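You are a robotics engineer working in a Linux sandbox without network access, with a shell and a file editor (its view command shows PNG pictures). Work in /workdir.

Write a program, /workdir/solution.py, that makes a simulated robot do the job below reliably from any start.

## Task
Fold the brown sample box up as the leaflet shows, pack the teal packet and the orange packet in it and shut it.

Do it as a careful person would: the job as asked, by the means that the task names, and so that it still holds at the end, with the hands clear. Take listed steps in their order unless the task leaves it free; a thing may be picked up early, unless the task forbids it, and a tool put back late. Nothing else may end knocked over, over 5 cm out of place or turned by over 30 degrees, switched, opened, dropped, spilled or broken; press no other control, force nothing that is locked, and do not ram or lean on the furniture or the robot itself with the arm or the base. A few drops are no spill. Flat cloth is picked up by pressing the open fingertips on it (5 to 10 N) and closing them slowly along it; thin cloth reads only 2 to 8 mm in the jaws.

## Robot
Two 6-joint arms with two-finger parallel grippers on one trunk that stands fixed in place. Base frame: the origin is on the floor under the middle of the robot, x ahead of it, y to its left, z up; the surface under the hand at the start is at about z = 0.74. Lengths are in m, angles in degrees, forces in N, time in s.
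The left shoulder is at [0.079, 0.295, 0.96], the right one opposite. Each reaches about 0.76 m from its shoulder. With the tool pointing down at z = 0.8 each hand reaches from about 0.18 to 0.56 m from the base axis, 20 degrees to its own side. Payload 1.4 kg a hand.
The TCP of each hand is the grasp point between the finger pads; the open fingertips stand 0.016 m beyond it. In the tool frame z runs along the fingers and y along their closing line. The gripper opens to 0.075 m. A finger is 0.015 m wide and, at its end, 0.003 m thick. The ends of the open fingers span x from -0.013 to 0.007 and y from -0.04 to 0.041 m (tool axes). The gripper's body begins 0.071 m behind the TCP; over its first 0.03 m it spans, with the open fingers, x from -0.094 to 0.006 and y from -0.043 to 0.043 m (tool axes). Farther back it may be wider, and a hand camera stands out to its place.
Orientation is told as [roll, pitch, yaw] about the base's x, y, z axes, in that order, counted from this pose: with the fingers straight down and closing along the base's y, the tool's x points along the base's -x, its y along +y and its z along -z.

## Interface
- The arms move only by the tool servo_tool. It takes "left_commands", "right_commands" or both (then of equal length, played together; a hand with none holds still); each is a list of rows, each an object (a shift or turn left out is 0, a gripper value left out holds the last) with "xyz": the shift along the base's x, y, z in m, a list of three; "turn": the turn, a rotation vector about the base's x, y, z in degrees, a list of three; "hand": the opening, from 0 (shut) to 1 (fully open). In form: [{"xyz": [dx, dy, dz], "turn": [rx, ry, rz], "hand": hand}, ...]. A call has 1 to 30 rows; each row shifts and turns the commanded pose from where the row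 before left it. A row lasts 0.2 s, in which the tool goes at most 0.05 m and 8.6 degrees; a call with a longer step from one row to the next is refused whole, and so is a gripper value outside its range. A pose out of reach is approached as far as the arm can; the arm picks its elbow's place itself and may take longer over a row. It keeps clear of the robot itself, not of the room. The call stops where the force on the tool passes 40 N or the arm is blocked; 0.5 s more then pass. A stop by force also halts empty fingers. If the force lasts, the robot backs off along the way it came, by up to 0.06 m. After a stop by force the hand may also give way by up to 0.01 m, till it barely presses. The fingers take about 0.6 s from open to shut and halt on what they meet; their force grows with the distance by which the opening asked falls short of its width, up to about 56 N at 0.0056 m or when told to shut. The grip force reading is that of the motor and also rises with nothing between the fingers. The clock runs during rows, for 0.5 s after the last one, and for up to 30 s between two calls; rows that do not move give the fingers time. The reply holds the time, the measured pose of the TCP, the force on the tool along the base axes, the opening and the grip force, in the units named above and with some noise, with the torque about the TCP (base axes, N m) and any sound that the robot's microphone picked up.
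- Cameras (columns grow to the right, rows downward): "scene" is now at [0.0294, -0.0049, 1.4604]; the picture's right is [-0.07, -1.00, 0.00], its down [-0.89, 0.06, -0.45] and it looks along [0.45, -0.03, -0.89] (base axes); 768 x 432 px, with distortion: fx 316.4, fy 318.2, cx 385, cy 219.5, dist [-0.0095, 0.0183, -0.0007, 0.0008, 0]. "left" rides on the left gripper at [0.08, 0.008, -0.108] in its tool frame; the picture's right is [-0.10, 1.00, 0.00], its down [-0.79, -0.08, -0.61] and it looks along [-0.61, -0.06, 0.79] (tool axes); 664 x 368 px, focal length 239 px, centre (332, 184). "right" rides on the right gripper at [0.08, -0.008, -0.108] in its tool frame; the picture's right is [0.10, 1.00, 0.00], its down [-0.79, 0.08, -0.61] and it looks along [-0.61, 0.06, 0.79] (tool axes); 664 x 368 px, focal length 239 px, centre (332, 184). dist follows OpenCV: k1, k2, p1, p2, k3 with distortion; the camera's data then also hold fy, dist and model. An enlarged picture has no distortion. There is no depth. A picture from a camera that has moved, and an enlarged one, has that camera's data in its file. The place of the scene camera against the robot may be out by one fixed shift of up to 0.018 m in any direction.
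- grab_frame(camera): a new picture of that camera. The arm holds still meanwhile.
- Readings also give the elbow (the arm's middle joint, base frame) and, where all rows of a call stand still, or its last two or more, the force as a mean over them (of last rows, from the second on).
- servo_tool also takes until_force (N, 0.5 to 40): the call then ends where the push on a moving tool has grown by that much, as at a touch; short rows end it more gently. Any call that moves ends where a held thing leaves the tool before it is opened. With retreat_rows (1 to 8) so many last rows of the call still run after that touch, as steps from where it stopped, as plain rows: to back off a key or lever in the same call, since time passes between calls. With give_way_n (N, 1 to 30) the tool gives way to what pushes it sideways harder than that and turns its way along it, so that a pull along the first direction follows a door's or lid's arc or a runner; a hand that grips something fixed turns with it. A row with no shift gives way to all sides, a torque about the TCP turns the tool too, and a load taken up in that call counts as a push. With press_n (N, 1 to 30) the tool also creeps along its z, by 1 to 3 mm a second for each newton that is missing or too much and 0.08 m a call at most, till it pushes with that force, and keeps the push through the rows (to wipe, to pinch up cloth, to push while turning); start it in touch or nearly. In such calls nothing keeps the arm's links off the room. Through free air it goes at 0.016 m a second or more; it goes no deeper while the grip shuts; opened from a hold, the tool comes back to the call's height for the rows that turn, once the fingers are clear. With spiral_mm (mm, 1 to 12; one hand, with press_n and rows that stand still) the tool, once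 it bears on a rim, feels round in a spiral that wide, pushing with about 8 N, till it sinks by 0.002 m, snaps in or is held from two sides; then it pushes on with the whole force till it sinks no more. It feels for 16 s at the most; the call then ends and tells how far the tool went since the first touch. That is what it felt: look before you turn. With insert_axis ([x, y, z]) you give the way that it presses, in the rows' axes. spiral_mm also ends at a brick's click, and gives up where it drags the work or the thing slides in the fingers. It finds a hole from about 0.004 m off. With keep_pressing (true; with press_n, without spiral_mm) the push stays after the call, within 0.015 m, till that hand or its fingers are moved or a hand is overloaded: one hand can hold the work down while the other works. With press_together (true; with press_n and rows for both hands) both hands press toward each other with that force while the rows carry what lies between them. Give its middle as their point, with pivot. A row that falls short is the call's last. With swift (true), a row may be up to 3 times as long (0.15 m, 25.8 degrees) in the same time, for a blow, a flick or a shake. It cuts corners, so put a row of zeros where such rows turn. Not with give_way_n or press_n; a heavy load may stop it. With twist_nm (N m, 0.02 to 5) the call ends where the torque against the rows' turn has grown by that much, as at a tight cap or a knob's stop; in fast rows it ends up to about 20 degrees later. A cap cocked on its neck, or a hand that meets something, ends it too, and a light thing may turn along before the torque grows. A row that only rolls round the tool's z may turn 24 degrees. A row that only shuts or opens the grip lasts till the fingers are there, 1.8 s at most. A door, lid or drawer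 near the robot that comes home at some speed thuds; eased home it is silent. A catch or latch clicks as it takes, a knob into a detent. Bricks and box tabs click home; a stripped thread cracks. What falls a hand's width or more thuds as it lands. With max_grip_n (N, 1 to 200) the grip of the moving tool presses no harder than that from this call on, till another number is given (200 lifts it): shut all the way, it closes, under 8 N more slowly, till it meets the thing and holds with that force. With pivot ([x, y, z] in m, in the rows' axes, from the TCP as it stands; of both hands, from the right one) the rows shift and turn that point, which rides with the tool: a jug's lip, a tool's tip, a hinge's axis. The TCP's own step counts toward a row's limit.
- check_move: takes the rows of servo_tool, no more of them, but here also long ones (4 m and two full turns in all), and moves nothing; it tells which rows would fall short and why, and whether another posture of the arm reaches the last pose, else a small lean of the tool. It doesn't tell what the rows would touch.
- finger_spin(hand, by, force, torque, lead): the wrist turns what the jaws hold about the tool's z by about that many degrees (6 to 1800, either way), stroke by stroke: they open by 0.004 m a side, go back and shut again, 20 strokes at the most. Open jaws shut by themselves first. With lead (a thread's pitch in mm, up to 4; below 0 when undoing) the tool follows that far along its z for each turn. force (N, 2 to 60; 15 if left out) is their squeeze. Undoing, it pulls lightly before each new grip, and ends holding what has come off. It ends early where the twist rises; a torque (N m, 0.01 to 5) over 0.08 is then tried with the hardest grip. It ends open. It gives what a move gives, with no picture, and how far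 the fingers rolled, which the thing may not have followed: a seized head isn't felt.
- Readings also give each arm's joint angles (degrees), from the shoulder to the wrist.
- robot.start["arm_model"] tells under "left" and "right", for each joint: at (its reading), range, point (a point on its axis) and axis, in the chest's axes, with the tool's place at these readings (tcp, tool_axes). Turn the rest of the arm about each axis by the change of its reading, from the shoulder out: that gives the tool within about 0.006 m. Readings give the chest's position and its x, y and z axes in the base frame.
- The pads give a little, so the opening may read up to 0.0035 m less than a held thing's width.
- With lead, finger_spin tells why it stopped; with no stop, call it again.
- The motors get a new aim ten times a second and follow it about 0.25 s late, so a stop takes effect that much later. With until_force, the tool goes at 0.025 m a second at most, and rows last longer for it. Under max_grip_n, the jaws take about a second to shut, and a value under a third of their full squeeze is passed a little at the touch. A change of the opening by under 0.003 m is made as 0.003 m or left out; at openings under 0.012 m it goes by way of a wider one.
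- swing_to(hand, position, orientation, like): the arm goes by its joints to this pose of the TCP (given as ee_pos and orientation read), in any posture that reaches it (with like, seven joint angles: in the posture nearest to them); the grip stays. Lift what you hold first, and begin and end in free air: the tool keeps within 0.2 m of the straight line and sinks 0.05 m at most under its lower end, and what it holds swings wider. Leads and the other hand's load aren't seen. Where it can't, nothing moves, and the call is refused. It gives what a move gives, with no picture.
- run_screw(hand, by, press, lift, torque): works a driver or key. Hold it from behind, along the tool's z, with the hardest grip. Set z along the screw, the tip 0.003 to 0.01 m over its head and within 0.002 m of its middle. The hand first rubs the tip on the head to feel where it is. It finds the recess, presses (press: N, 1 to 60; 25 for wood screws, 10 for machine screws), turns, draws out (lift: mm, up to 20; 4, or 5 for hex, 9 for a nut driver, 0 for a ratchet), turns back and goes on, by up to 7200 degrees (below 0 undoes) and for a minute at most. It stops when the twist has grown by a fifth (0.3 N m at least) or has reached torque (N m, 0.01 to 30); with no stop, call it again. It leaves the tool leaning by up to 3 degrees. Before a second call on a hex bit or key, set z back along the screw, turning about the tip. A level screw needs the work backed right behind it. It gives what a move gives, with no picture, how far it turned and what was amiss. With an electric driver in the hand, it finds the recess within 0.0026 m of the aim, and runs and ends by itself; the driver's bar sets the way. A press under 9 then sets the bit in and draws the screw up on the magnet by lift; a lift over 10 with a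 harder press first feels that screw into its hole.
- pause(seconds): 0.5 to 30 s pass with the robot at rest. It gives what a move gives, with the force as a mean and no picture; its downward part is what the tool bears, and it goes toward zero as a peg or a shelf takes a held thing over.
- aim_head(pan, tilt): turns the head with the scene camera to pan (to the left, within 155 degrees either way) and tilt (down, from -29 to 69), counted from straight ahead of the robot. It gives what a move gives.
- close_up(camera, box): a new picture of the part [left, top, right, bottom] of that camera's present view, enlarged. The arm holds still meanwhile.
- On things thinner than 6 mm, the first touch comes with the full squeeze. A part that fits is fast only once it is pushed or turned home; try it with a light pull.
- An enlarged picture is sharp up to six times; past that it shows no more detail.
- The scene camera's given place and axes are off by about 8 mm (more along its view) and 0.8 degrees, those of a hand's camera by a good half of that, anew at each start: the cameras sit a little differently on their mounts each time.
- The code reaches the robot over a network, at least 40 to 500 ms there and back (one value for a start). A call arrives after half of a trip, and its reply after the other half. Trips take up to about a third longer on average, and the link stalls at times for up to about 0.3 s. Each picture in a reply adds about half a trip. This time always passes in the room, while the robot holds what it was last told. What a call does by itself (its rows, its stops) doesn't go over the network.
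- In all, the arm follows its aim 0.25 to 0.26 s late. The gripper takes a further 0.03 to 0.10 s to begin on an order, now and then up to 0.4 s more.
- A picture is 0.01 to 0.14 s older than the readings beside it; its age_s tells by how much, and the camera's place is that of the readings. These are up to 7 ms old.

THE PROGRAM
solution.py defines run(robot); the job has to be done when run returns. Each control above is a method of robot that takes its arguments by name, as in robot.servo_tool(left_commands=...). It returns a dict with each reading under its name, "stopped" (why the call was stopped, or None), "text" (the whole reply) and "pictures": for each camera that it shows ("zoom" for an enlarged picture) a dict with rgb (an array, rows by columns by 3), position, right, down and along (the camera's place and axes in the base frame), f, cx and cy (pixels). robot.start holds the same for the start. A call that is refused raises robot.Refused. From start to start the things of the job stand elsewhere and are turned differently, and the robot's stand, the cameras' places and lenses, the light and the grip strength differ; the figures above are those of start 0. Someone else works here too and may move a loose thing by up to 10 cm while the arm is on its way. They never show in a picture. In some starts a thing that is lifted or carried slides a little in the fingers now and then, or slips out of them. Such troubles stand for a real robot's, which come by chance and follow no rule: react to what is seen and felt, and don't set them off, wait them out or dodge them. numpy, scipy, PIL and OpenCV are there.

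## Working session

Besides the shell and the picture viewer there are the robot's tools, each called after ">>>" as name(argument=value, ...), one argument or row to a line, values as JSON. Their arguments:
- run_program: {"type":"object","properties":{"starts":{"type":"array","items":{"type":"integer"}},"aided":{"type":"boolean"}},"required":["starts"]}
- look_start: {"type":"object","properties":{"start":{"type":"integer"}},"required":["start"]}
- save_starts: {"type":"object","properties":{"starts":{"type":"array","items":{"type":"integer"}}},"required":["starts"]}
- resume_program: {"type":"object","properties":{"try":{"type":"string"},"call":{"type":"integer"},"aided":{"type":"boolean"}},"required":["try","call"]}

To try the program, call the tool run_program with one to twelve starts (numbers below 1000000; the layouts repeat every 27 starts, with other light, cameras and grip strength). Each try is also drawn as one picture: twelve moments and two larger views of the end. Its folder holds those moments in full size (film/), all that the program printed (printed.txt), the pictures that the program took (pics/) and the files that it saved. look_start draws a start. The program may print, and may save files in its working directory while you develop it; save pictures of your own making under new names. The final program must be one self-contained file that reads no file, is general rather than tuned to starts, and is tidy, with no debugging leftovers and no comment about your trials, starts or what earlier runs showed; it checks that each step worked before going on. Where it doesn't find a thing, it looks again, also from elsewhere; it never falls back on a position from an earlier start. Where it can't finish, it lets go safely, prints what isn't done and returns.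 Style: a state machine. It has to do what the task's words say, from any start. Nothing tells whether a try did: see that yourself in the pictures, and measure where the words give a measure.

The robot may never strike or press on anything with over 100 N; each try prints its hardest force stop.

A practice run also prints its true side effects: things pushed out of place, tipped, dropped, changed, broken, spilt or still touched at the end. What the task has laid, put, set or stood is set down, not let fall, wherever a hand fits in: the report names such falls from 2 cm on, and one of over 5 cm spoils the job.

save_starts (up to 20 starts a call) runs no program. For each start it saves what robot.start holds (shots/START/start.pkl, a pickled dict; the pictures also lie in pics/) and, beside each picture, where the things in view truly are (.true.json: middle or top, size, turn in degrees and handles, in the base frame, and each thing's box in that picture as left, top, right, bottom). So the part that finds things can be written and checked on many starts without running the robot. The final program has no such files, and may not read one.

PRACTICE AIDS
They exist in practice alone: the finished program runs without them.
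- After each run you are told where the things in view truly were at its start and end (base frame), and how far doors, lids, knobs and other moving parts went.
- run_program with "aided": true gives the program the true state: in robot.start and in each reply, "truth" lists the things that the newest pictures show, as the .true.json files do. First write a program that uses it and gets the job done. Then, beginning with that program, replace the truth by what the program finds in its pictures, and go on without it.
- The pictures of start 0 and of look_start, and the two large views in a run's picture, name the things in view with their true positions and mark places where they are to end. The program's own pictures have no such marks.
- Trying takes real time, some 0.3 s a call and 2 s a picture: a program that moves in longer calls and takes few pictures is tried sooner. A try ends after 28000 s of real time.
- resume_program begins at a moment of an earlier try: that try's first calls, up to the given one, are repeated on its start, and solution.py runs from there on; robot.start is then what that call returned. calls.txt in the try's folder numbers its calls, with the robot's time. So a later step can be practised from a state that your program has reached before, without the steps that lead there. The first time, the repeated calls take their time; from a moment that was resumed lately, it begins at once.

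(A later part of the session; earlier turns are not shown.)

```bash
cd /workdir && for s in 31 13 15 66 ; do echo == $s; grep -n -E "=== .*(shut|press_home|finish|end)| S |look.*(b=|l=)" runs/083_start$s/log.txt | awk '/shut/{f=1} f' | sed -n '1p;7,24p' | cut -c1-200; done; sed -n 203,243p runs/083_start49/log.txt | cut -c1-220
```

```text
== 31
201:=== 948 t=1719 real=2576 shut (422,-66) yaw 167.0 b=37 l=37 fl=52 w+=101 w-=100
208: [966] S [1 1 0] 0 tilt 0 [90, 58, 52, 101, 100] r[ 2 48 56][2 2 0] l[  0 -66  37][0 1 1]
209: [967] S [  2 -12   0] 1 tilt 0 [88, 56, 52, 101, 100] r[ 3 40 63][3 1 2] l[  3 -99  43][ 3  1 -3]
210: [970] S [  1 -14   0] 1 tilt 0 [88, 56, 52, 101, 100] r[ 2 39 62][2 0 1] l[  2 -93  76][ 2  1 -4]
211: [973] look m=0.58/418 moved 13,1 err -3.2 -14.0 -2.7 b=89/88 l=56/56 l[-1,,1,,2] r[-2,-1,,0]
212: [974] S [ -1 -24   0] 2 tilt 0 [88, 56, 52, 101, 100] r[ 0 39 61][0 0 0] l[  0 -92  78][ 0  2 -2]
213: [977] look m=0.57/409 moved 11,1 err -2.9 -13.8 -2.4 b=89/88 l=56/56 l[-1,-2,-1] r[,0,-2,,1]
214: [978] S [ -1 -25   0] 2 tilt 0 [87, 58, 72, 101, 100] r[ 2 49 62][1 0 0] l[ -3 -63  62][-3 -4  0]
215: [979] S [ -1 -25   0] 2 tilt 0 [87, 58, 80, 101, 100] r[ 2 49 62][1 0 0] l[ -2 -56  59][ -2 -14  -4]
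216: [980] S [ -1 -25   0] 2 tilt 0 [87, 57, 84, 101, 100] r[ 2 49 62][1 0 0] l[  0 -53  58][  0 -22 -10]
217: [981] S [  1 -26   0] 3 tilt 0 [87, 57, 98, 101, 100] r[ 2 49 63][1 0 1] l[  2 -46  54][  2 -22 -17]
219: [982] S [ -1 -33   0] 5 tilt 0 [90, 55, 104, 101, 100] r[ 0 38 62][0 3 8] l[  2 -53  49][  2 -17 -12]
220: [987] S [ -1 -40   0] 6 tilt 0 [89, 74, 130, 101, 100] r[-1 26 47][-1 -7 -2] l[  5 -51  46][  5 -10 -14]
221: [991] S [  0 -39   0] 6 tilt 0 [87, 82, 93, 101, 100] r[-1 30 45][-1 -2 -1] l[ -3 -92  67][-3  3  1]
222: [992] S [  6 -53   0] 4 tilt 0 [70, 56, 74, 101, 100] r[ 7 55 77][  7   3 -14] l[  1 -98  73][ 1  2 -2]
223: [998] look m=0.50/530 moved 33,3 err -1.7 -15.1 -2.3 b=77/66 l=40/55 fl=90/74 l[1,1,0] r[-2,,5,-3]
224:=== 998 t=1786 real=2704 shut (432,-9) yaw 172.0 b=66 l=55 fl=74 w+=101 w-=100
225: [1003] look m=0.39/579 moved 1,1 err -0.9 -14.8 -1.5 b=76/51 l=38/46 fl=90/74 l[,3,-1,-1] r[-1,,4,-2]
226: [1004] S [0 0 0] 0 tilt 0 [51, 46, 74, 101, 100] r[ -4 117  74][-4  2 -3] l[  1 -88  46][1 2 0]
== 13
189:=== 871 t=1867 real=2581 shut (419,-20) yaw -179.0 b=36 l=35 fl=52 w+=103 w-=99
196: [888] S [ 0 -2  0] 0 tilt 0 [90, 58, 52, 103, 99] r[-2 47 54][-2  1 -2] l[  4 -69  34][ 4 -2 -2]
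197: [889] S [ -1 -14   0] 0 tilt 0 [88, 56, 52, 103, 99] r[-3 39 61][-3  0  0] l[ -2 -98  47][-2  2  1]
198: [891] S [ -1 -16   0] 0 tilt 0 [88, 56, 52, 103, 99] r[-3 38 62][-3 -1  1] l[  1 -96  78][ 1 -1 -2]
199: [895] look m=0.53/407 moved 17,0 err 3.6 -3.6 -0.6 b=88/88 l=57/56 w-=104/99 l[0,2,3] r[-1,,0,,0]
200: [896] S [ -1 -26   0] 1 tilt 0 [90, 56, 51, 103, 99] r[ 0 39 60][ 0  0 -1] l[  2 -94  81][2 1 1]
201: [899] look m=0.53/400 moved 10,1 err 3.3 -3.5 -0.6 b=91/90 l=57/56 w-=104/99 l[,0,,0,-2] r[,2,-2,,0]
202: [900] S [ -2 -27   0] 1 tilt 0 [90, 57, 75, 103, 99] r[-2 51 60][ 0  0 -2] l[  0 -66  62][ 0 -7  0]
203: [901] S [ -2 -27   0] 1 tilt 0 [90, 57, 86, 103, 99] r[-2 51 60][ 0  0 -2] l[  1 -56  56][  1 -14  -7]
204: [902] S [ -2 -27   0] 1 tilt 0 [90, 57, 91, 103, 99] r[-2 51 60][ 0  0 -2] l[  1 -54  55][  1 -23 -13]
205: [903] S [ -2 -27   0] 1 tilt 0 [90, 55, 100, 103, 99] r[-2 51 62][0 0 0] l[  1 -48  54][  1 -24 -17]
207: [904] S [ -1 -38   0] 2 tilt 0 [90, 54, 111, 103, 99] r[-2 41 62][-2  6  8] l[  1 -52  52][  1 -16  -9]
208: [909] S [ -1 -47   0] 2 tilt 0 [90, 66, 133, 103, 99] r[-2 27 53][-2 -6  4] l[  3 -51  48][  3 -10 -12]
209: [915] S [  0 -46   0] 2 tilt 0 [90, 93, 88, 103, 99] r[ 0 27 34][  0  -5 -12] l[ -3 -92  67][-3  3  1]
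210: [921] S [  7 -44   0] 1 tilt 0 [87, 93, 87, 103, 99] r[ 2 54 81][  2   2 -10] l[  1 -98  74][ 1  2 -1]
211: [927] look m=0.64/409 moved 18,0 err 4.7 -4.3 -0.5 l=90/93 w-=104/99 l[1,1,1] r[-3,,2,,1]
212:=== 927 t=1949 real=2707 press_home (412,24) yaw -177.7 b=87 l=93 fl=87 w+=103 w-=99
213: [932] look m=0.69/221 moved 0,0 err 4.7 -3.8 -0.6 l=89/93 w-=104/99 l[,2,-1,,3]
222: [945] look m=0.69/228 moved 0,0 err 4.8 -4.0 -0.7 l=88/92 w-=104/99 l[-1,-1,-1]
== 15
229:=== 950 t=2085 real=2961 shut (397,-160) yaw -166.8 b=35 l=37 fl=54 w+=99 w-=103
236: [968] S [ 2 -5  0] -2 tilt 0 [90, 54, 54, 99, 103] r[ 0 46 56][0 0 0] l[  2 -73  29][ 2 -6 -7]
237: [969] S [  3 -19   0] -3 tilt 0 [87, 54, 54, 99, 103] r[ 1 37 62][ 1 -2  1] l[   0 -100   47][0 0 1]
238: [971] S [  3 -21   0] -3 tilt 0 [86, 54, 52, 99, 103] r[ 1 37 63][ 1 -2  2] l[   1 -101   73][ 1 -7 -6]
239: [974] look m=0.58/258 moved 21,4 err -7.3 3.3 0.0 be-=90/94 b=87/86 l=54/54 l[,3,-3,-2] r[-4,-4,-1]
240: [975] S [ -3 -48   0] 0 tilt 0 [83, 54, 53, 99, 103] r[ 2 39 61][2 0 0] l[ -1 -92  78][-1  2 -1]
241: [978] look m=0.52/250 moved 27,4 err -7.3 1.9 0.2 be-=90/94 b=86/83 l=52/54 l[-3,,1,-4] r[4,0,4]
242: [979] S [ -3 -49   0] 0 tilt 0 [83, 54, 57, 99, 103] r[ 1 61 67][ 2 -1  0] l[ -1 -60  62][-1 -1  0]
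243: [980] S [ -3 -49   0] 0 tilt 0 [83, 54, 64, 99, 103] r[ 1 61 67][ 2 -1  0] l[ -1 -51  58][-1 -9 -5]
244: [981] S [ -3 -50   0] 0 tilt 0 [82, 54, 71, 99, 103] r[ 1 62 67][2 0 0] l[  2 -50  53][  2 -18 -15]
245: [982] S [ -3 -50   0] 0 tilt 0 [82, 54, 76, 99, 103] r[ 1 62 67][2 0 0] l[  2 -49  51][  2 -25 -20]
247: [983] S [ -8 -61   0] 3 tilt 0 [90, 50, 99, 99, 103] r[-7 40 65][-7  5 11] l[  0 -59  45][  0 -23 -16]
256: [991] S [ -4 -65   0] 4 tilt 0 [91, 64, 111, 99, 103] r[-2 30 55][-2 -3  6] l[  3 -57  43][  3 -16 -17]
266: [1000] S [  3 -65   0] -1 tilt 0 [88, 91, 89, 99, 103] r[10 29 41][10 -3 -5] l[ -1 -94  68][-1  1  2]
267: [1005] S [  3 -65   0] -1 tilt 0 [87, 91, 88, 99, 103] r[12 54 86][12  2 -5] l[   1 -101   75][ 1 -1  0]
268: [1012] look m=0.62/387 moved 18,0 err -7.4 2.1 0.9 l=88/91 l[1,1,3] r[-3,-2,-2]
269:=== 1012 t=2187 real=3096 press_home (379,-97) yaw -167.3 b=87 l=91 fl=88 w+=99 w-=103
271: [1028] look m=0.59/228 moved 0,0 err -7.0 2.2 1.1 l=89/92 l[,1,,2,-2]
272:=== 1028 t=2213 real=3118 finish (379,-97) yaw -167.4 b=87 l=92 fl=87 w+=99 w-=103
== 66
190:=== 840 t=1576 real=2292 shut (386,30) yaw -31.0 b=39 l=37 fl=52 w+=103 w-=97
197: [857] S [ 0 -1  0] 1 tilt 0 [90, 60, 52, 103, 97] l[ 2 45 57][ 2 -1  1] r[  0 -67  36][0 0 0]
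198: [858] S [  0 -15   0] 1 tilt 0 [89, 56, 52, 103, 97] l[ 2 35 63][ 2 -4  2] r[  2 -98  47][2 2 1]
199: [861] S [  0 -15   0] 2 tilt 0 [89, 57, 52, 103, 97] l[ 1 38 61][ 1 -1  0] r[ -1 -96  83][-1 -2  4]
200: [864] look m=0.51/328 moved 14,2 err 2.3 5.6 1.3 b=92/89 l=56/57 w-=104/97 l[,0,,1,-2] r[,2,,2,-1]
201: [865] S [  0 -29   0] 2 tilt 0 [88, 56, 52, 103, 97] l[-2 38 60][-2 -1 -1] r[ -1 -94  83][-1  0  4]
202: [868] look m=0.51/327 moved 14,1 err 3.0 5.5 1.0 b=92/88 l=54/56 w-=104/97 l[4,1,0] r[,1,,2,-3]
203: [869] S [  0 -30   0] 3 tilt 0 [88, 56, 69, 103, 97] l[ 2 54 63][-2  0 -1] r[  1 -66  62][ 1 -7  0]
204: [870] S [  0 -30   0] 3 tilt 0 [87, 56, 80, 103, 97] l[ 2 55 63][-2  1 -1] r[  0 -55  58][  0 -13  -5]
205: [871] S [  0 -30   0] 3 tilt 0 [87, 55, 87, 103, 97] l[ 2 56 64][-2  2  0] r[  0 -51  58][  0 -20 -10]
206: [872] S [  1 -31   0] 4 tilt 0 [87, 53, 94, 103, 97] l[ 3 56 65][-1  2  1] r[  1 -46  59][  1 -22 -12]
208: [873] S [  2 -38   0] 7 tilt 0 [90, 53, 102, 103, 97] l[ 1 42 63][1 7 9] r[  2 -53  51][  2 -17 -10]
216: [880] S [  4 -47   0] 6 tilt 0 [90, 69, 132, 103, 97] l[ 4 29 50][ 4 -4  1] r[ -1 -52  49][ -1 -11 -11]
217: [885] S [ -5 -47   0] 8 tilt 0 [87, 90, 89, 103, 97] l[-8 31 40][-8 -1 -6] r[  2 -94  66][2 1 0]
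218: [890] S [ -5 -47   0] 8 tilt 0 [87, 90, 89, 103, 97] l[-7 52 87][-7  0 -4] r[  1 -99  75][1 1 0]
219: [894] look m=0.54/343 moved 19,5 err 3.0 5.2 0.3 l=87/90 w-=104/97 l[-2,,0,,0] r[,0,-1,,2]
220:=== 894 t=1648 real=2404 press_home (357,-8) yaw -22.4 b=87 l=90 fl=89 w+=103 w-=97
229: [911] look m=0.69/168 moved 0,0 err 3.2 4.7 0.2 l=88/92 w-=104/97 l[-1,-1,-1]
230:=== 911 t=1670 real=2425 finish (357,-8) yaw -22.5 b=87 l=92 fl=87 w+=102 w-=97
 [892] look m=0.59/350 moved 10,0 err 3.4 1.4 0.6 b=91/90 l=54/55 l[-3,,0,,4] r[-1,,0,,2]
 [893] S [ -1 -18   0] -1 tilt 0 [90, 55, 52, 99, 103] r[ 1 39 63][1 0 2] l[  2 -95  79][ 2  0 -2]
 [896] look m=0.59/356 moved 8,0 err 3.2 1.2 0.5 b=92/90 l=54/55 l[-1,,0,-3] r[,1,-1,,1]
 [897] S [ -1 -18   0] -1 tilt 0 [90, 55, 66, 99, 103] r[-1 48 62][1 0 1] l[ -1 -69  59][ -1 -10  -3]
 [898] S [ -1 -18   0] -1 tilt 0 [90, 55, 77, 99, 103] r[-1 48 62][1 0 1] l[  1 -58  53][  1 -16 -10]
 [899] S [ -1 -18   0] -1 tilt 0 [89, 55, 79, 99, 103] r[-1 49 63][1 1 2] l[  3 -57  53][  3 -26 -15]
 [900] S [ -1 -18   0] -1 tilt 0 [88, 55, 87, 99, 103] r[-1 50 64][1 2 3] l[  3 -52  52][  3 -28 -19]
 [900] insist [  3.  -9. -10.] lead 20 (418,-83) yaw -166.9 b=88 l=55 fl=87 w+=99 w-=103
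 [901] S [ -4 -23   0] 0 tilt 0 [90, 57, 94, 99, 103] r[-4 41 63][-4  6  9] l[  3 -55  49][  3 -19 -12]
   ?? settle right left 10.5mm 2.0deg [-0.5 -0.6 -0.4 -0.8  0.9  0.3] elbow 103.0
      hist 11.1 err [-1.6  0.5 -0.4] lag [ 0.3  0.4 -0.3] way [-1.  1. -1.]
      hist 14.4 err [-1.4 -0.6 -0.4] lag [ 1.7 -0.6 -0.3] way [ 1. -1.  1.]
      hist 12.2 err [-0.5 -0.8 -0.4] lag [2.2 1.1 0.1] way [1. 1. 1.]
      hist 11.1 err [-0.6 -0.4 -0.9] lag [2.6 1.5 1. ] way [1. 1. 1.]
      hist 10.4 err [-0.5 -0.4 -0.8] lag [2.6 2.  1.8] way [1. 1. 1.]
      hist 10.4 err [-0.5 -0.4 -0.8] lag [2.6 2.2 2.5] way [1. 1. 1.]
      hist 10.5 err [-0.6 -0.4 -0.8] lag [2.6 2.2 2.5] way [1. 1. 1.]
      hist 10.5 err [-0.6 -0.4 -0.8] lag [2.6 2.2 2.5] way [1. 1. 1.]
 [910] S [ -7 -27   0] 2 tilt 0 [91, 60, 88, 99, 103] r[-8 33 61][-8  0 12] l[  3 -57  49][  3 -16 -11]
   ?? settle right left 8.5mm 1.3deg [-0.2 -0.7 -0.4  0.   0.9  0.2] elbow 103.0
      hist 13.6 err [-1.  -0.1 -0.9] lag [3.1 1.8 0.6] way [ 1.  1. -1.]
      hist 13.6 err [-1.  -0.8  0.2] lag [2.1 1.4 1.5] way [1. 1. 1.]
      hist 13.3 err [-1.  -0.7  0.1] lag [3.1 2.1 0.1] way [ 1.  1. -1.]
      hist 12.7 err [-1.  -0.6 -0. ] lag [2.4 1.6 0.1] way [ 1.  1. -1.]
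      hist 10.3 err [-0.7 -0.6 -0. ] lag [2.7 2.2 0.2] way [ 1.   1.  -0.8]
      hist 9.3 err [-0.6 -0.6 -0. ] lag [2.7 2.3 0.4] way [ 1.   1.  -0.6]
      hist 8.8 err [-0.7 -0.3 -0.2] lag [2.8 2.1 0.6] way [ 1.   1.  -0.5]
      hist 8.4 err [-0.7 -0.4 -0. ] lag [2.7 2.1 1.5] way [1. 1. 1.]
 [919] S [  0 -50   0] 3 tilt 0 [87, 92, -27, 99, 102] r[-1  8 35][ -1 -24 -11] l[   9 -110   49][  9 -15 -17]
   ?? settle right left 2.6mm 0.6deg [ 0.1  0.1 -0.2 -0.3 -0.5  0.2] elbow 103.0
      hist 26.7 err [ 2.2 -1.  -1.7] lag [-1.2  0.4  3.2] way [-0.3 -1.   1. ]
      hist 23.5 err [ 1.5  1.1 -2.8] lag [-1.2  0.6  4.2] way [-1.  1.  1.]
      hist 23.3 err [1.1 1.2 2. ] lag [-1.5 -1.1 -0.6] way [-1. -1.  1.]
      hist 21.8 err [0.3 1.2 2.6] lag [-1.9 -2.3 -2.5] way [-1. -1. -1.]
      hist 21.1 err [0.3 1.2 2.5] lag [-2.1 -2.9 -4.2] way [-1. -1. -1.]
      hist 19.1 err [0.3 0.7 2. ] lag [-1.  -1.6 -3.4] way [-1. -1. -1.]
      hist 9.3 err [0.1 0.  0.5] lag [-0.5 -0.7 -1.9] way [-1. -1. -1.]
      hist 5.9 err [ 0.1 -0.3 -0.2] lag [-0.6 -0.3 -1.5] way [-1.  -0.8 -1. ]
 [928] S [ 10 -21   0] 4 tilt 0 [77, 59, -6, 99, 102] r[-5 53 90][-5  1 -1] l[   5 -105   71][ 5 -5 -4]
 [932] look m=0.45/418 moved 11,5 err 3.9 0.1 0.5 l=57/59 fl=90/-6 l[0,0,1] r[-3,,3,,1]
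=== 932 t=1919 real=2809 shut (407,-83) yaw -161.9 b=76 l=59 fl=-6 w+=99 w-=102
```

```bash
cd /workdir && cat src/c_model.py; sed -n 150,304p src/f_rig.py
```

```text
# ---------------------------------------------------------------- the carton

HALF = 1.5 * MM


class Panel:
    """One flat part of the blank. Its outline (mm) starts and ends at its hinge."""

    def __init__(self, parent, outward, outline):
        self.parent = parent
        self.outline = np.array([[x, y, 0.0] for x, y in outline]) * MM
        self.pivot = (self.outline[0] + self.outline[-1]) / 2
        self.outward = np.array([*outward, 0.0])
        self.axis = np.cross(self.outward, UP)
        hull = cv2.convexHull(np.float32(outline))[:, 0] * MM
        along = np.roll(hull, -1, 0) - hull
        self.normals = along[:, ::-1] * [1, -1] / np.linalg.norm(along, axis=1)[:, None]
        self.offsets = (self.normals * hull).sum(1)
        low, high = self.outline.min(0), self.outline.max(0)
        grid = np.array([[x, y, 0.0] for x in steps(low[0], high[0], 7 * MM) for y in steps(low[1], high[1], 7 * MM)])
        rim = [steps(a, b, 5 * MM) for a, b in zip(self.outline, self.outline[1:])]
        self.dots = np.vstack([grid[self.covers(grid, -MM)], *rim])

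    def covers(self, flat, rim=0.0):
        return (flat[:, :2] @ self.normals.T - self.offsets).max(1) < rim


def blank():
    """The blank with x to its right, y toward the lid and the middle of the base at the origin."""
    def even(half):
        return half + [(-x, y) for x, y in half[::-1]]

    panels = {"base": Panel(None, (0, 0), even([(71.5, -61.5), (71.5, 61.5)]))}
    for s, tag in ((1, "+"), (-1, "-")):
        def sided(points):
            return [(s * x, y) for x, y in points]

        side = "side" + tag
        panels[side] = Panel("base", (s, 0), sided([(71.5, -58.3), (118.5, -58.3), (118.5, 58.3), (71.5, 58.3)]))
        panels["front ear" + tag] = Panel(side, (0, -1), sided(
            [(74.1, -58.3), (74.1, -117.6), (106.5, -117.6), (116.8, -98), (116.8, -58.3)]))
        panels["back ear" + tag] = Panel(side, (0, 1), sided(
            [(74.1, 58.3), (74.1, 114), (106.8, 114), (116.8, 94), (116.8, 58.3)]))
    panels["front"] = Panel("base", (0, -1), even([(72.6, -61.5), (72.6, -109.6)]))
    panels["top"] = Panel("front", (0, -1), even([(68.3, -109.6), (68.3, -116.5)]))
    panels["inner"] = Panel("top", (0, -1), even(
        [(65.3, -116.5), (65.3, -161.5), (56, -161.5), (54, -164.5), (23.5, -164.5), (21.5, -161.5)]))
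    panels["back"] = Panel("base", (0, 1), even([(71.1, 61.5), (71.1, 109.6)]))
    panels["lid"] = Panel("back", (0, 1), even([(67.2, 109.6), (67.2, 222.7)]))
    panels["flap"] = Panel("lid", (0, 1), even([(61.5, 222.7), (50.6, 262.3)]))
    for s, tag in ((1, "+"), (-1, "-")):
        panels["wing" + tag] = Panel("lid", (s, 0), [(s * x, y) for x, y in [
            (67.2, 115.8), (74.2, 117.4), (83.2, 123.4), (93.3, 136.4), (106.5, 160.5), (106.5, 200.7), (67.2, 216)]])
    return panels


PANELS = blank()
NAMES = list(PANELS)
HINGES = NAMES[1:]
SIDES, WINGS = ["side+", "side-"], ["wing+", "wing-"]
EARS = ["back ear-", "back ear+", "front ear-", "front ear+"]
SLOTS = [np.array([[s * 20.7, -57, 0], [s * 57, -57, 0], [s * 57, -52.4, 0], [s * 20.7, -52.4, 0]]) * MM
         for s in (1, -1)]


def carried_by(name):
    """The panel and all that hangs on it."""
    found = [name]
    for other in NAMES:
        if PANELS[other].parent in found:
            found.append(other)
    return found


class Carton:
    """Where the base lies and how far (degrees) each crease is folded."""

    def __init__(self, pose, angles=None):
        self.pose = pose
        self.angles = {**dict.fromkeys(HINGES, 0.0), **(angles or {})}
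        self.frames = {"base": pose}
        for name in HINGES:
            panel = PANELS[name]
            self.frames[name] = self.frames[panel.parent] @ Pose.about(panel.pivot, panel.axis, self.angles[name])

    @classmethod
    def lying(cls, x, y, yaw, angles=None):
        return cls(Pose([x, y, TABLE + HALF], turn(UP, yaw)), angles)

    @property
    def yaw(self):
        return heading(self.pose.R[:, 0])

    @property
    def tilt(self):
        return math.degrees(math.acos(min(1.0, self.pose.R[2, 2])))

    @property
    def gape(self):
        """How far (degrees) the lid stands above the level of the base."""
        return 180 - self.angles["back"] - self.angles["lid"]

    def bent(self, angles):
        return Carton(self.pose, {**self.angles, **angles})

    def moved(self, motion):
        return Carton(motion @ self.pose, self.angles)

    def at(self, x, y, z=0.0):
        return self.on("base", x, y, z)

    def on(self, name, x, y, z=0.0):
        """The place in the room of a point (mm) given on the flat blank."""
        return self.frames[name](np.array([x, y, z]) * MM)

    def hinge(self, name):
        """The middle and the axis of a crease in the room."""
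        return self.frames[name](PANELS[name].pivot), self.frames[name].R @ PANELS[name].axis

    def corners(self, names=NAMES):
        return np.vstack([self.frames[n](PANELS[n].outline) for n in names])

    def dots(self, names=NAMES):
        return np.vstack([self.frames[n](PANELS[n].dots) for n in names])

    def pitched(self, y, degrees):
        """Tipped about the line across the blank at y (mm); above 0 the front rises."""
        return self.moved(Pose.about(self.at(0, y), -self.pose.R[:, 0], degrees))

    def laid(self):
        return Carton.lying(*self.pose.p[:2], self.yaw, self.angles)

    def resting(self, tipped):
        """On the table with its back crease where it is: on its base, or tipped onto its back wall."""
        flat = self.laid()
        flat = flat.moved(Pose((self.at(0, 61.5) - flat.at(0, 61.5)) * [1, 1, 0]))
        return flat.pitched(61.5, self.angles["back"]) if tipped else flat


def between(start, end, share=1.0, size=20.0):
    """Cartons along the way from one to another, some millimetres or degrees apart."""
    spin = twist_of(end.pose.R @ start.pose.R.T)
    a, b = (np.array(list(carton.angles.values())) for carton in (start, end))
    distance, angle = start.pose.apart(end.pose)
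    span = max(distance / MM / 2, angle, np.abs(b - a).max(), 1.0)
    return [Carton(Pose(start.pose.p + (end.pose.p - start.pose.p) * t, twist(spin * t) @ start.pose.R),
                   dict(zip(HINGES, a + (b - a) * t))) for t in steps(0, share, size / span)]


def through(cartons, size=20.0):
    return cartons[:1] + [c for a, b in zip(cartons, cartons[1:]) for c in between(a, b, size=size)[1:]]
        raise Trouble("a move led out of reach")

    def drive(self, paths, pace=1.0, openings=None):
        """Lead each arm along its path of joints, all ending together; pace 1 is about 0.15 m a second."""
        paths = {arm: np.vstack([arm.wanted, path]) for arm, path in paths.items()}
        lengths = {}
        for arm, path in paths.items():
            poses = [arm.pose_of(q) for q in path]
            strides = np.array([a.apart(b) for a, b in zip(poses, poses[1:])]) / [0.03, 6.0]
            strides = np.maximum(strides.max(1), np.abs(np.diff(path, axis=0)).max(1) / 7)
            lengths[arm] = np.cumsum([0, *(strides + 1e-6)])
        count = math.ceil(max(length[-1] for length in lengths.values()) / pace)
        rows = {}
        for arm, path in paths.items():
            marks = np.linspace(0, lengths[arm][-1], count + 1)[1:]
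            stations = np.column_stack([np.interp(marks, lengths[arm], joint) for joint in path.T])
            rows[arm] = [row for q in stations for row in arm.rows_to(q)]
            if openings and openings.get(arm, arm.opening) != arm.opening:
                widths = steps(arm.opening, openings[arm], 6 * MM)
                for row, width in zip(np.linspace(0, len(rows[arm]) - 1, len(widths)).astype(int), widths):
                    rows[arm][row]["hand"] = width / WIDE
                arm.opening = openings[arm]
        self.play(rows)

    def follow(self, arm, poses, pace=0.5):
        """Lead the tool in straight lines through the poses."""
        self.drive({arm: arm.path_through(poses)}, pace)

    def together(self, keys, pace=0.25):
        """Lead each tool straight to its pose and opening."""
        self.drive({arm: arm.path_through([pose]) for arm, (pose, _) in keys.items()}, pace,
                   {arm: opening for arm, (_, opening) in keys.items()})

    def settle(self, arm, within=1.0 * MM):
        """Take out what the arm, in free air, has fallen short of its goal."""
        for tolerance in [within] * 4 + [within + 2 * MM] * 4:
            distance, angle = arm.pose.apart(arm.goal)
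            if distance < tolerance and angle < 700 * tolerance:
                break
            arm.learn_lag()
            self.play({arm: arm.rows_to(arm.wanted)})

    def insist(self, arm, poses, ways=np.eye(3), most=0.03, within=2.5 * MM):
        """Get through the poses against what resists in these directions, aiming at most so far beyond them."""
        lead, ways = np.zeros(3), np.array(ways)
        for pose in poses:
            for _ in range(4):
                self.drive({arm: arm.path_through([pose + lead], most + 0.015)}, 0.3)
                short, before = ways @ (pose.p - arm.pose.p) @ ways, lead
                lead = capped(lead + capped(1.2 * short, 0.012), most)
                if np.linalg.norm(short) < within or np.linalg.norm(lead - before) < 2 * MM:
                    break

    def bear_down(self, arm, force):
        """Press straight down with fingertips that touch, aiming each joint ahead by what it gives under that force."""
        levers = np.degrees(arm.play_of(arm.pose([0, 0, TIP]))[2])
        self.drive({arm: [bounded(arm.joints - np.degrees(force * levers / STIFFNESS))]}, 0.15)

    def grip(self, arm, opening, **options):
        arm.opening, arm.holds = opening, False
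        self.play({arm: [{**STILL, "hand": opening / WIDE}, STILL]}, **options)

    def hold(self, arm, force, width, tolerance):
        """Shut the fingers; tells whether they now hold something of that width."""
        self.grip(arm, 0.0, max_grip_n=force)
        arm.holds = abs(arm.width - width) < tolerance
        return arm.holds

    def squeeze(self, arm, opening, force):
        """Close the fingers on something that gives, till they have come to rest."""
        self.grip(arm, opening, max_grip_n=force)
        for _ in range(6):
            before = arm.width
            self.wait(1)
            if before - arm.width < 0.3 * MM:
                break

    def wait(self, seconds):
        for part in np.diff(steps(0, seconds, 30)):
            self.call("pause", seconds=float(part))

    def swing(self, arm, joints):
        """Go by the robot's own joint move, which also sets what the motors are told."""
        pose = arm.chain(joints)[3]
        orientation = Rotation.from_matrix(pose.R @ np.diag([-1.0, 1.0, -1.0])).as_euler("xyz", degrees=True)
        self.call("swing_to", hand=arm.name, position=pose.p.tolist(), orientation=orientation.tolist())
        arm.aim, arm.wanted, arm.way = pose, joints, np.zeros(6)

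    def view(self, camera, box=None):
        """A new picture with its camera put in its true place."""
        if box is None:
            picture = self.call("grab_frame", camera=camera)["pictures"][camera]
        else:
            picture = self.call("close_up", camera=camera, box=[int(v) for v in box])["pictures"]["zoom"]
        view = View(picture, self.greys.get(camera, (0.0, 0.05)))
        self.greys.setdefault(camera, view.grey)
        view.arm = next((arm for arm in self.arms if arm.name == camera), None)
        view.given = view.arm.read.inverse() @ view.camera if view.arm else view.camera
        view.joints = view.arm.joints if view.arm else None
        view.place(self.camera_of(view))
        if view.arm:
            view.play = view.arm.play_of(view.position)
        own = len(FINGER) * 2 + 1
        view.hide_behind([TRUNK] + [body for arm in self.arms
                                    for body in arm.bodies(arm.joints, arm.width)[:own if arm is view.arm else None]])
        return view

    def camera_of(self, view):
        if view.arm is None:
            return view.given @ self.head_mount
        return view.arm.pose_of(view.joints) @ view.given @ view.arm.mount


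class Calibration:
    """Finds the errors of the joints' readings and of the cameras' mounts from views of the blank lying still."""

    ARM_DOUBT = [1.0, 2.0, 2.0, 3.0, 3.0, 3.0] + [0.004] * 3 + [0.01] * 3
    DOUBT = np.array(2 * ARM_DOUBT + [0.009] * 3 + [0.012] * 3 + [0.05, 0.05, 10.0])
    SLACK = np.diag([0.7 * MM] * 3 + [0.003] * 3) ** 2

    def __init__(self, rig, carton):
        self.rig, self.first, self.carton = rig, carton, carton
        self.state = np.zeros(len(self.DOUBT))
        self.sightings = {}
        self.put(self.state)

    def put(self, state):
        values = state * self.DOUBT
        for arm, own in zip(self.rig.arms, (values[:12], values[12:24])):
            arm.errors, arm.mount = own[:6], Pose(own[6:9], twist(own[9:]))
        self.rig.head_mount = Pose(values[24:27], twist(values[27:30]))
        return Pose(self.first.pose.p + [*values[30:32], 0], turn(UP, values[32]) @ self.first.pose.R)

    def misfit(self, state):
        blank, misses = self.put(state), []
        for view, (camera, seen, weight) in self.sightings.items():
            expected = camera @ self.rig.camera_of(view).inverse() @ blank
            miss = weight @ np.concatenate([expected.p - seen.p, cv2.Rodrigues(expected.R @ seen.R.T)[0][:, 0]])
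            misses.append(miss / (1 + miss @ miss / 40) ** 0.35)
        return np.concatenate([state, *misses])

    def sight(self, view, reaches):
        """Fit the blank in one view; tells whether it was found there."""
        view.place(self.rig.camera_of(view))
        fit = max((Fit(self.carton, [view], {"shift": 0.02, "turn": 5}, r) for r in (reaches, (4, 3, 2, 1.5, 1.5))),
                  key=lambda fit: fit.match)
        self.sightings.pop(view, None)
        if fit.match > 0.2 and fit.count > 25:
            weight = np.linalg.cholesky(np.linalg.inv(fit.covariance[:6, :6] + self.SLACK)).T
            self.sightings[view] = view.camera, fit.carton.pose, weight
        return view in self.sightings

    def solve(self):
        self.state = least_squares(self.misfit, self.state, method="lm", xtol=1e-4, ftol=1e-5).x
        self.carton = Carton(self.put(self.state))
```

```bash
cd /workdir && sed -n '224,400p' runs/083_start31/log.txt | grep -v -E "hist|\?\?" | cut -c1-170 | awk '!/ S /||/\[(9[0-9]|8[4-9]|7[0-9]), (6|7|8|9)[0-9],/' | head -90
```

```text
=== 998 t=1786 real=2704 shut (432,-9) yaw 172.0 b=66 l=55 fl=74 w+=101 w-=100
 [1003] look m=0.39/579 moved 1,1 err -0.9 -14.8 -1.5 b=76/51 l=38/46 fl=90/74 l[,3,-1,-1] r[-1,,4,-2]
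 [1020] S [1 0 0] 0 tilt 0 [85, 64, 74, 101, 100] r[ 0 48 52][ 0  2 -4] l[  0 -65  36][0 2 0]
 [1031] look m=0.54/425 moved 22,1 err -0.4 -13.9 -2.2 b=78/78 l=59/59 fl=90/78 l[0,3,3] r[-1,-6,,4]
 [1032] S [  0 -35   0] 2 tilt 0 [86, 63, 84, 101, 100] r[-4 41 61][-4  2  0] l[  1 -83  58][ 1 -5 -3]
 [1036] look m=0.56/393 moved 14,1 err 0.2 -15.5 -2.8 b=88/86 l=63/63 fl=90/86 l[,1,-5,-3] r[-2,,2,-4]
 [1037] S [  2 -39   0] 2 tilt 0 [84, 66, 80, 101, 100] r[ 2 44 53][ 0 -1  0] l[ -2 -62  63][-2 -3  1]
 [1038] S [  2 -39   0] 2 tilt 0 [84, 65, 95, 101, 100] r[ 2 44 53][ 0 -1  0] l[ -1 -51  57][-1 -9 -6]
 [1039] S [  4 -42   0] 2 tilt 0 [84, 62, 107, 101, 100] r[ 3 42 55][ 1 -3  2] l[  2 -43  60][  2 -12  -8]
 [1039] insist [ 1. -0. -3.] lead 12 (434,33) yaw 174.3 b=84 l=62 fl=107 w+=101 w-=100
 [1040] S [  3 -46   0] 1 tilt 0 [85, 63, 114, 101, 100] r[ 4 38 56][4 3 2] l[  0 -45  56][ 0 -9 -5]
 [1044] S [  1 -49   0] 2 tilt 0 [88, 64, 117, 101, 100] r[ 2 30 53][ 2 -3  4] l[ -2 -50  51][-2 -9 -9]
 [1049] S [  0 -49   0] 2 tilt 0 [86, 82, 59, 101, 100] r[-1 29 42][-1 -3 -4] l[  1 -95  58][ 1  0 -8]
 [1057] look m=0.54/558 moved 31,0 err 2.1 -14.8 -2.7 b=58/63 l=61/54 l[0,2,3] r[-2,-6,,2]
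=== 1057 t=1863 real=2828 shut (436,58) yaw 173.6 b=63 l=54 fl=59 w+=101 w-=100
 [1062] look m=0.43/575 moved 0,0 err 2.1 -15.2 -2.7 l=59/47 l[,2,-3,,0] r[-3,,1,-1]
 [1077] S [0 0 0] 0 tilt 0 [86, 61, 59, 100, 100] r[-2 46 57][-2  0  1] l[  1 -65  39][1 2 3]
 [1083] look m=0.57/421 moved 12,1 err 2.0 -15.3 -2.5 b=83/83 l=64/64 l[1,3,3] r[-1,-3,,1]
 [1087] look m=0.58/411 moved 12,1 err 2.5 -15.3 -2.6 b=83/83 l=66/65 l[,1,-5,-2] r[-2,,0,-2]
 [1090] S [  2 -25   0] 1 tilt 0 [84, 61, 88, 100, 100] r[-2 46 62][-1 -1  3] l[  2 -48  61][  2 -17  -7]
 [1091] insist [2. 1. 0.] lead 18 (437,83) yaw 174.9 b=88 l=54 fl=101 w+=100 w-=100
 [1100] S [  6 -32   0] 2 tilt 0 [86, 78, 116, 100, 100] r[ 2 33 48][ 2  0 -1] l[  4 -49  53][ 4 -8 -7]
 [1101] S [  6 -32   0] 2 tilt 0 [86, 82, 93, 100, 100] r[ 2 33 45][ 2  1 -1] l[  0 -95  65][ 0  0 -1]
 [1102] S [ 10 -28   0] 1 tilt 0 [86, 82, 93, 100, 100] r[14 60 79][ 14   8 -12] l[ -1 -99  76][-1  1  1]
 [1108] look m=0.61/365 moved 9,0 err 2.9 -14.8 -2.7 l=82/82 l[,2,,2,-1] r[-3,-1,,0]
=== 1108 t=1930 real=2933 press_home (429,88) yaw 174.7 b=86 l=82 fl=93 w+=100 w-=100
 [1113] look m=0.67/223 moved 0,0 err 2.9 -14.9 -2.9 l[,2,-3,,3]
 [1125] look m=0.65/241 moved 0,0 err 3.0 -14.8 -2.9 l=83/82 l[,0,,1,-1]
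=== 1125 t=1954 real=2955 press_home (429,88) yaw 174.8 b=86 l=82 fl=93 w+=101 w-=100
 [1130] look m=0.67/231 moved 0,0 err 3.0 -14.9 -2.9 l[,2,-3,,4]
 [1140] look m=0.65/239 moved 0,0 err 3.0 -14.7 -2.8 l=83/82 l[,1,,1,-2]
=== 1140 t=1969 real=2973 press_home (429,87) yaw 174.8 b=86 l=82 fl=93 w+=102 w-=100
 [1145] look m=0.66/228 moved 0,0 err 3.0 -14.9 -2.9 l[,2,-3,,4]
 [1154] look m=0.65/237 moved 1,0 err 3.2 -14.7 -2.7 l=83/82 l[,1,,1,-2]
=== 1154 t=1984 real=2989 press_home (429,88) yaw 174.9 b=86 l=82 fl=93 w+=103 w-=100
 [1159] look m=0.67/227 moved 0,0 err 3.2 -14.8 -2.7 l[,2,-4,,4]
 [1169] look m=0.65/238 moved 0,0 err 3.0 -14.8 -2.7 l=83/83 l[,1,,1,-2]
=== 1169 t=1999 real=3007 press_home (429,88) yaw 174.8 b=86 l=83 fl=93 w+=104 w-=100
 [1174] look m=0.66/229 moved 0,0 err 3.1 -14.9 -2.7 l[,2,-3,,4]
 [1184] look m=0.65/237 moved 0,0 err 3.1 -14.8 -2.7 l=84/83 l[,0,,1,-2]
=== 1184 t=2014 real=3024 press_home (429,88) yaw 174.8 b=86 l=83 fl=93 w+=104 w-=100
 [1189] look m=0.67/232 moved 0,0 err 3.1 -15.0 -2.7 l[,2,-3,,5]
 [1199] look m=0.69/248 moved 1,0 err 2.8 -14.8 -2.7 l=89/92 l[,0,,1,-3]
=== 1199 t=2030 real=3043 finish (429,87) yaw 174.8 b=87 l=92 fl=88 w+=101 w-=100
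 [1202] held 3 (429,87) yaw 174.8 b=87 l=92 fl=88 w+=101 w-=100
 [1205] look m=0.64/510 moved 0,0 err 2.8 -14.8 -2.8 l=90/92 l[,1,-1,,3] r[-1,-2,,0]
=== 1207 t=2057 real=3066 end (429,87) yaw 175.0 b=87 l=92 fl=88 w+=101 w-=100
TRUE [89.5, 81.6, 97.4, 87.4, 92.1, 87.5] [[37.0, -2.0, 11.0], [-20.0, -1.0, 11.0]]
END 1207 real=3066 survey calibrate first_sidex2 turn_round square_side turn_round first_side square_side turn_earx4 raise_front lock_front raise_back raise_wingx2 square
```

```bash
cd /workdir && sed -n 1,169p src/g_plan.py | sed -n 1,110p; grep -n -E "^FINGER|^TIP|^STIFF|^WIDE|^AJAR|^HOVER|^RUN_UP|^PINCHED" -A2 src/*.py | head -40
```

```text
# ---------------------------------------------------------------- choosing grips

PINCHED = 3 * MM
AJAR = 34 * MM
RUN_UP = 0.045
HOVER = 12
FEASIBLE = 0.15


class Pinch:
    """The fingers on both faces of a panel, with their tips out (mm) from its crease and along it from its middle.

    They point at the crease but for the lean (degrees); flip tells which way round the hand is.
    """

    def __init__(self, arm, name, out, along, lean, flip):
        panel = PANELS[name]
        self.arm, self.name, self.choice = arm, name, (out, int(along), int(lean), flip)
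        pointing = panel.axis * math.sin(math.radians(lean)) - panel.outward * math.cos(math.radians(lean))
        self.local = tips_at(panel.pivot + (panel.outward * out + panel.axis * along) * MM, axes(pointing, flip * UP))

    def on(self, carton):
        return carton.frames[self.name] @ self.local

    def entry(self, standing, first):
        """The pose for the first carton, shifted so that the panel, as it stands, lies midway between the fingers."""
        pose = self.on(first)
        return pose + pose.R[:, 1] * (pose.R[:, 1] @ (self.on(standing).p - pose.p))

    def sweep(self, standing, plan):
        """The joints by which the arm takes this pinch and leads the carton through the plan."""
        poses = [self.entry(standing, plan[0]).back(RUN_UP)] + [self.on(carton) for carton in through(plan, 25)]
        return [joints for joints in map(self.arm.joints_for, poses) if joints is not None]

    def clear_of(self, carton):
        """The points of the carton that these fingers must not touch."""
        flat = [n for n in carried_by(self.name) if n == self.name or abs(carton.angles[n]) < 12]
        return carton.dots([n for n in NAMES if n not in flat])


def pinches(arm, name, outs, alongs, leans):
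    return [Pinch(arm, name, *choice) for choice in itertools.product(outs, alongs, leans, (1, -1))]


class Stroke:
    """A way for the fingertips over a thing.

    Each key holds their x, y and z (mm) in its frame, their tilt about its x (degrees) and their opening (mm).
    """

    def __init__(self, arm, keys, R):
        self.arm, self.keys, self.R = arm, keys, R

    def on(self, frame):
        return [(frame @ tips_at(np.array([x, y, z]) * MM, turn(ACROSS, tilt) @ self.R), opening * MM)
                for x, y, z, tilt, opening in self.keys]

    def sweep(self, frame):
        return [self.arm.joints_for(pose) for pose, _ in self.on(frame)[::1 + len(self.keys) // 8]]

    def rate(self, frame, obstacles, floor=0.0):
        return ease(self.arm, [(pose, opening, obstacles) for pose, opening in self.on(frame)], floor)


def strokes(arms, keys, leans=(0, -15, 15, -30, 30)):
    """The stroke with the fingers closing along the thing's y, by either hand, either way round and leaning sideways."""
    return [Stroke(arm, keys, turn(ALONG, lean) @ axes(-UP, flip * ALONG))
            for lean in leans for arm in arms for flip in (1, -1)]


def downward(leans):
    """Tool axes all round that lean so many degrees from straight down."""
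    return [turn(toward(way), lean) @ axes(-UP, toward(spin))
            for lean in leans for way in range(0, 360 if lean else 1, 45) for spin in range(0, 360, 45)]


def pins(arms, spots, leans=(0, 15, 28)):
    """The ways down onto one of the spots (mm) with shut fingers, and up again."""
    return [Stroke(arm, [(x, y, z + HOVER, 0, 0), (x, y, z + 30, 0, 0)], R)
            for R in downward(leans) for arm in arms for x, y, z in spots]


def ease(arm, stages, floor=-9.0):
    """How safely (1 or more is ample, 0 is at a limit) the arm passes stages of pose, opening and obstacles.

    The rating is given up once it falls under the floor.
    """
    score, path = 2.0, []
    for pose, _, _ in stages:
        path.append(arm.joints_for(pose))
        score = min(score, spare(path[-1]) / 8)
        if score <= floor:
            return score
    for joints, (_, opening, obstacles) in zip(path, stages):
        fingers, body = obstacles.gaps(arm, joints, opening)
        score = min(score, (fingers - HALF) / 0.004, (body - HALF) / 0.012, arm.trust(joints))
        if score <= floor:
            break
    return score


def easiest(options, rate, enough=1.2):
    """The first option rated as enough, or else the best one, with its rating."""
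    best, top = None, -1.0
    for option in options:
        score = rate(option, top)
        if score > top:
            best, top = option, score
src/b_arm.py:13:STIFFNESS = np.array([75, 75, 80, 14, 12, 10.0])
src/b_arm.py-14-LINK_RADII = np.array([42, 46, 60, 72, 56, 46, 42, 42, 50, 44, 36, 40, 40]) * MM
src/b_arm.py-15-BALL = np.array([unit(v) for v in itertools.product((-1, 0, 1), repeat=3) if any(v)])
src/b_arm.py:16:TIP = 16 * MM
src/b_arm.py:17:WIDE = 75 * MM
src/b_arm.py-18-
src/b_arm.py-19-
--
src/b_arm.py:35:FINGER = [Solid((16, -5, 7, 0, 3), (-19, -38, 7, 0, 15.7)), Solid((-19, -38, 7, 0, 15.7), (-71, -94, 7, 0, 35))]
src/b_arm.py-36-BODY = [Solid((-71, -94, 6, -43, 43), (-101, -94, 6, -43, 43)),
src/b_arm.py-37-        Solid((-101, -94, -12, -31, 31), (-118, -94, -12, -31, 31)),
--
src/b_arm.py:41:FINGER_SKIN, BODY_SKIN = (np.vstack([solid.skin for solid in solids]) for solids in (FINGER, BODY))
src/b_arm.py-42-
src/b_arm.py-43-
--
src/g_plan.py:5:PINCHED = 3 * MM
src/g_plan.py:6:AJAR = 34 * MM
src/g_plan.py:7:RUN_UP = 0.045
src/g_plan.py:8:HOVER = 12
src/g_plan.py-9-FEASIBLE = 0.15
src/g_plan.py-10-
```

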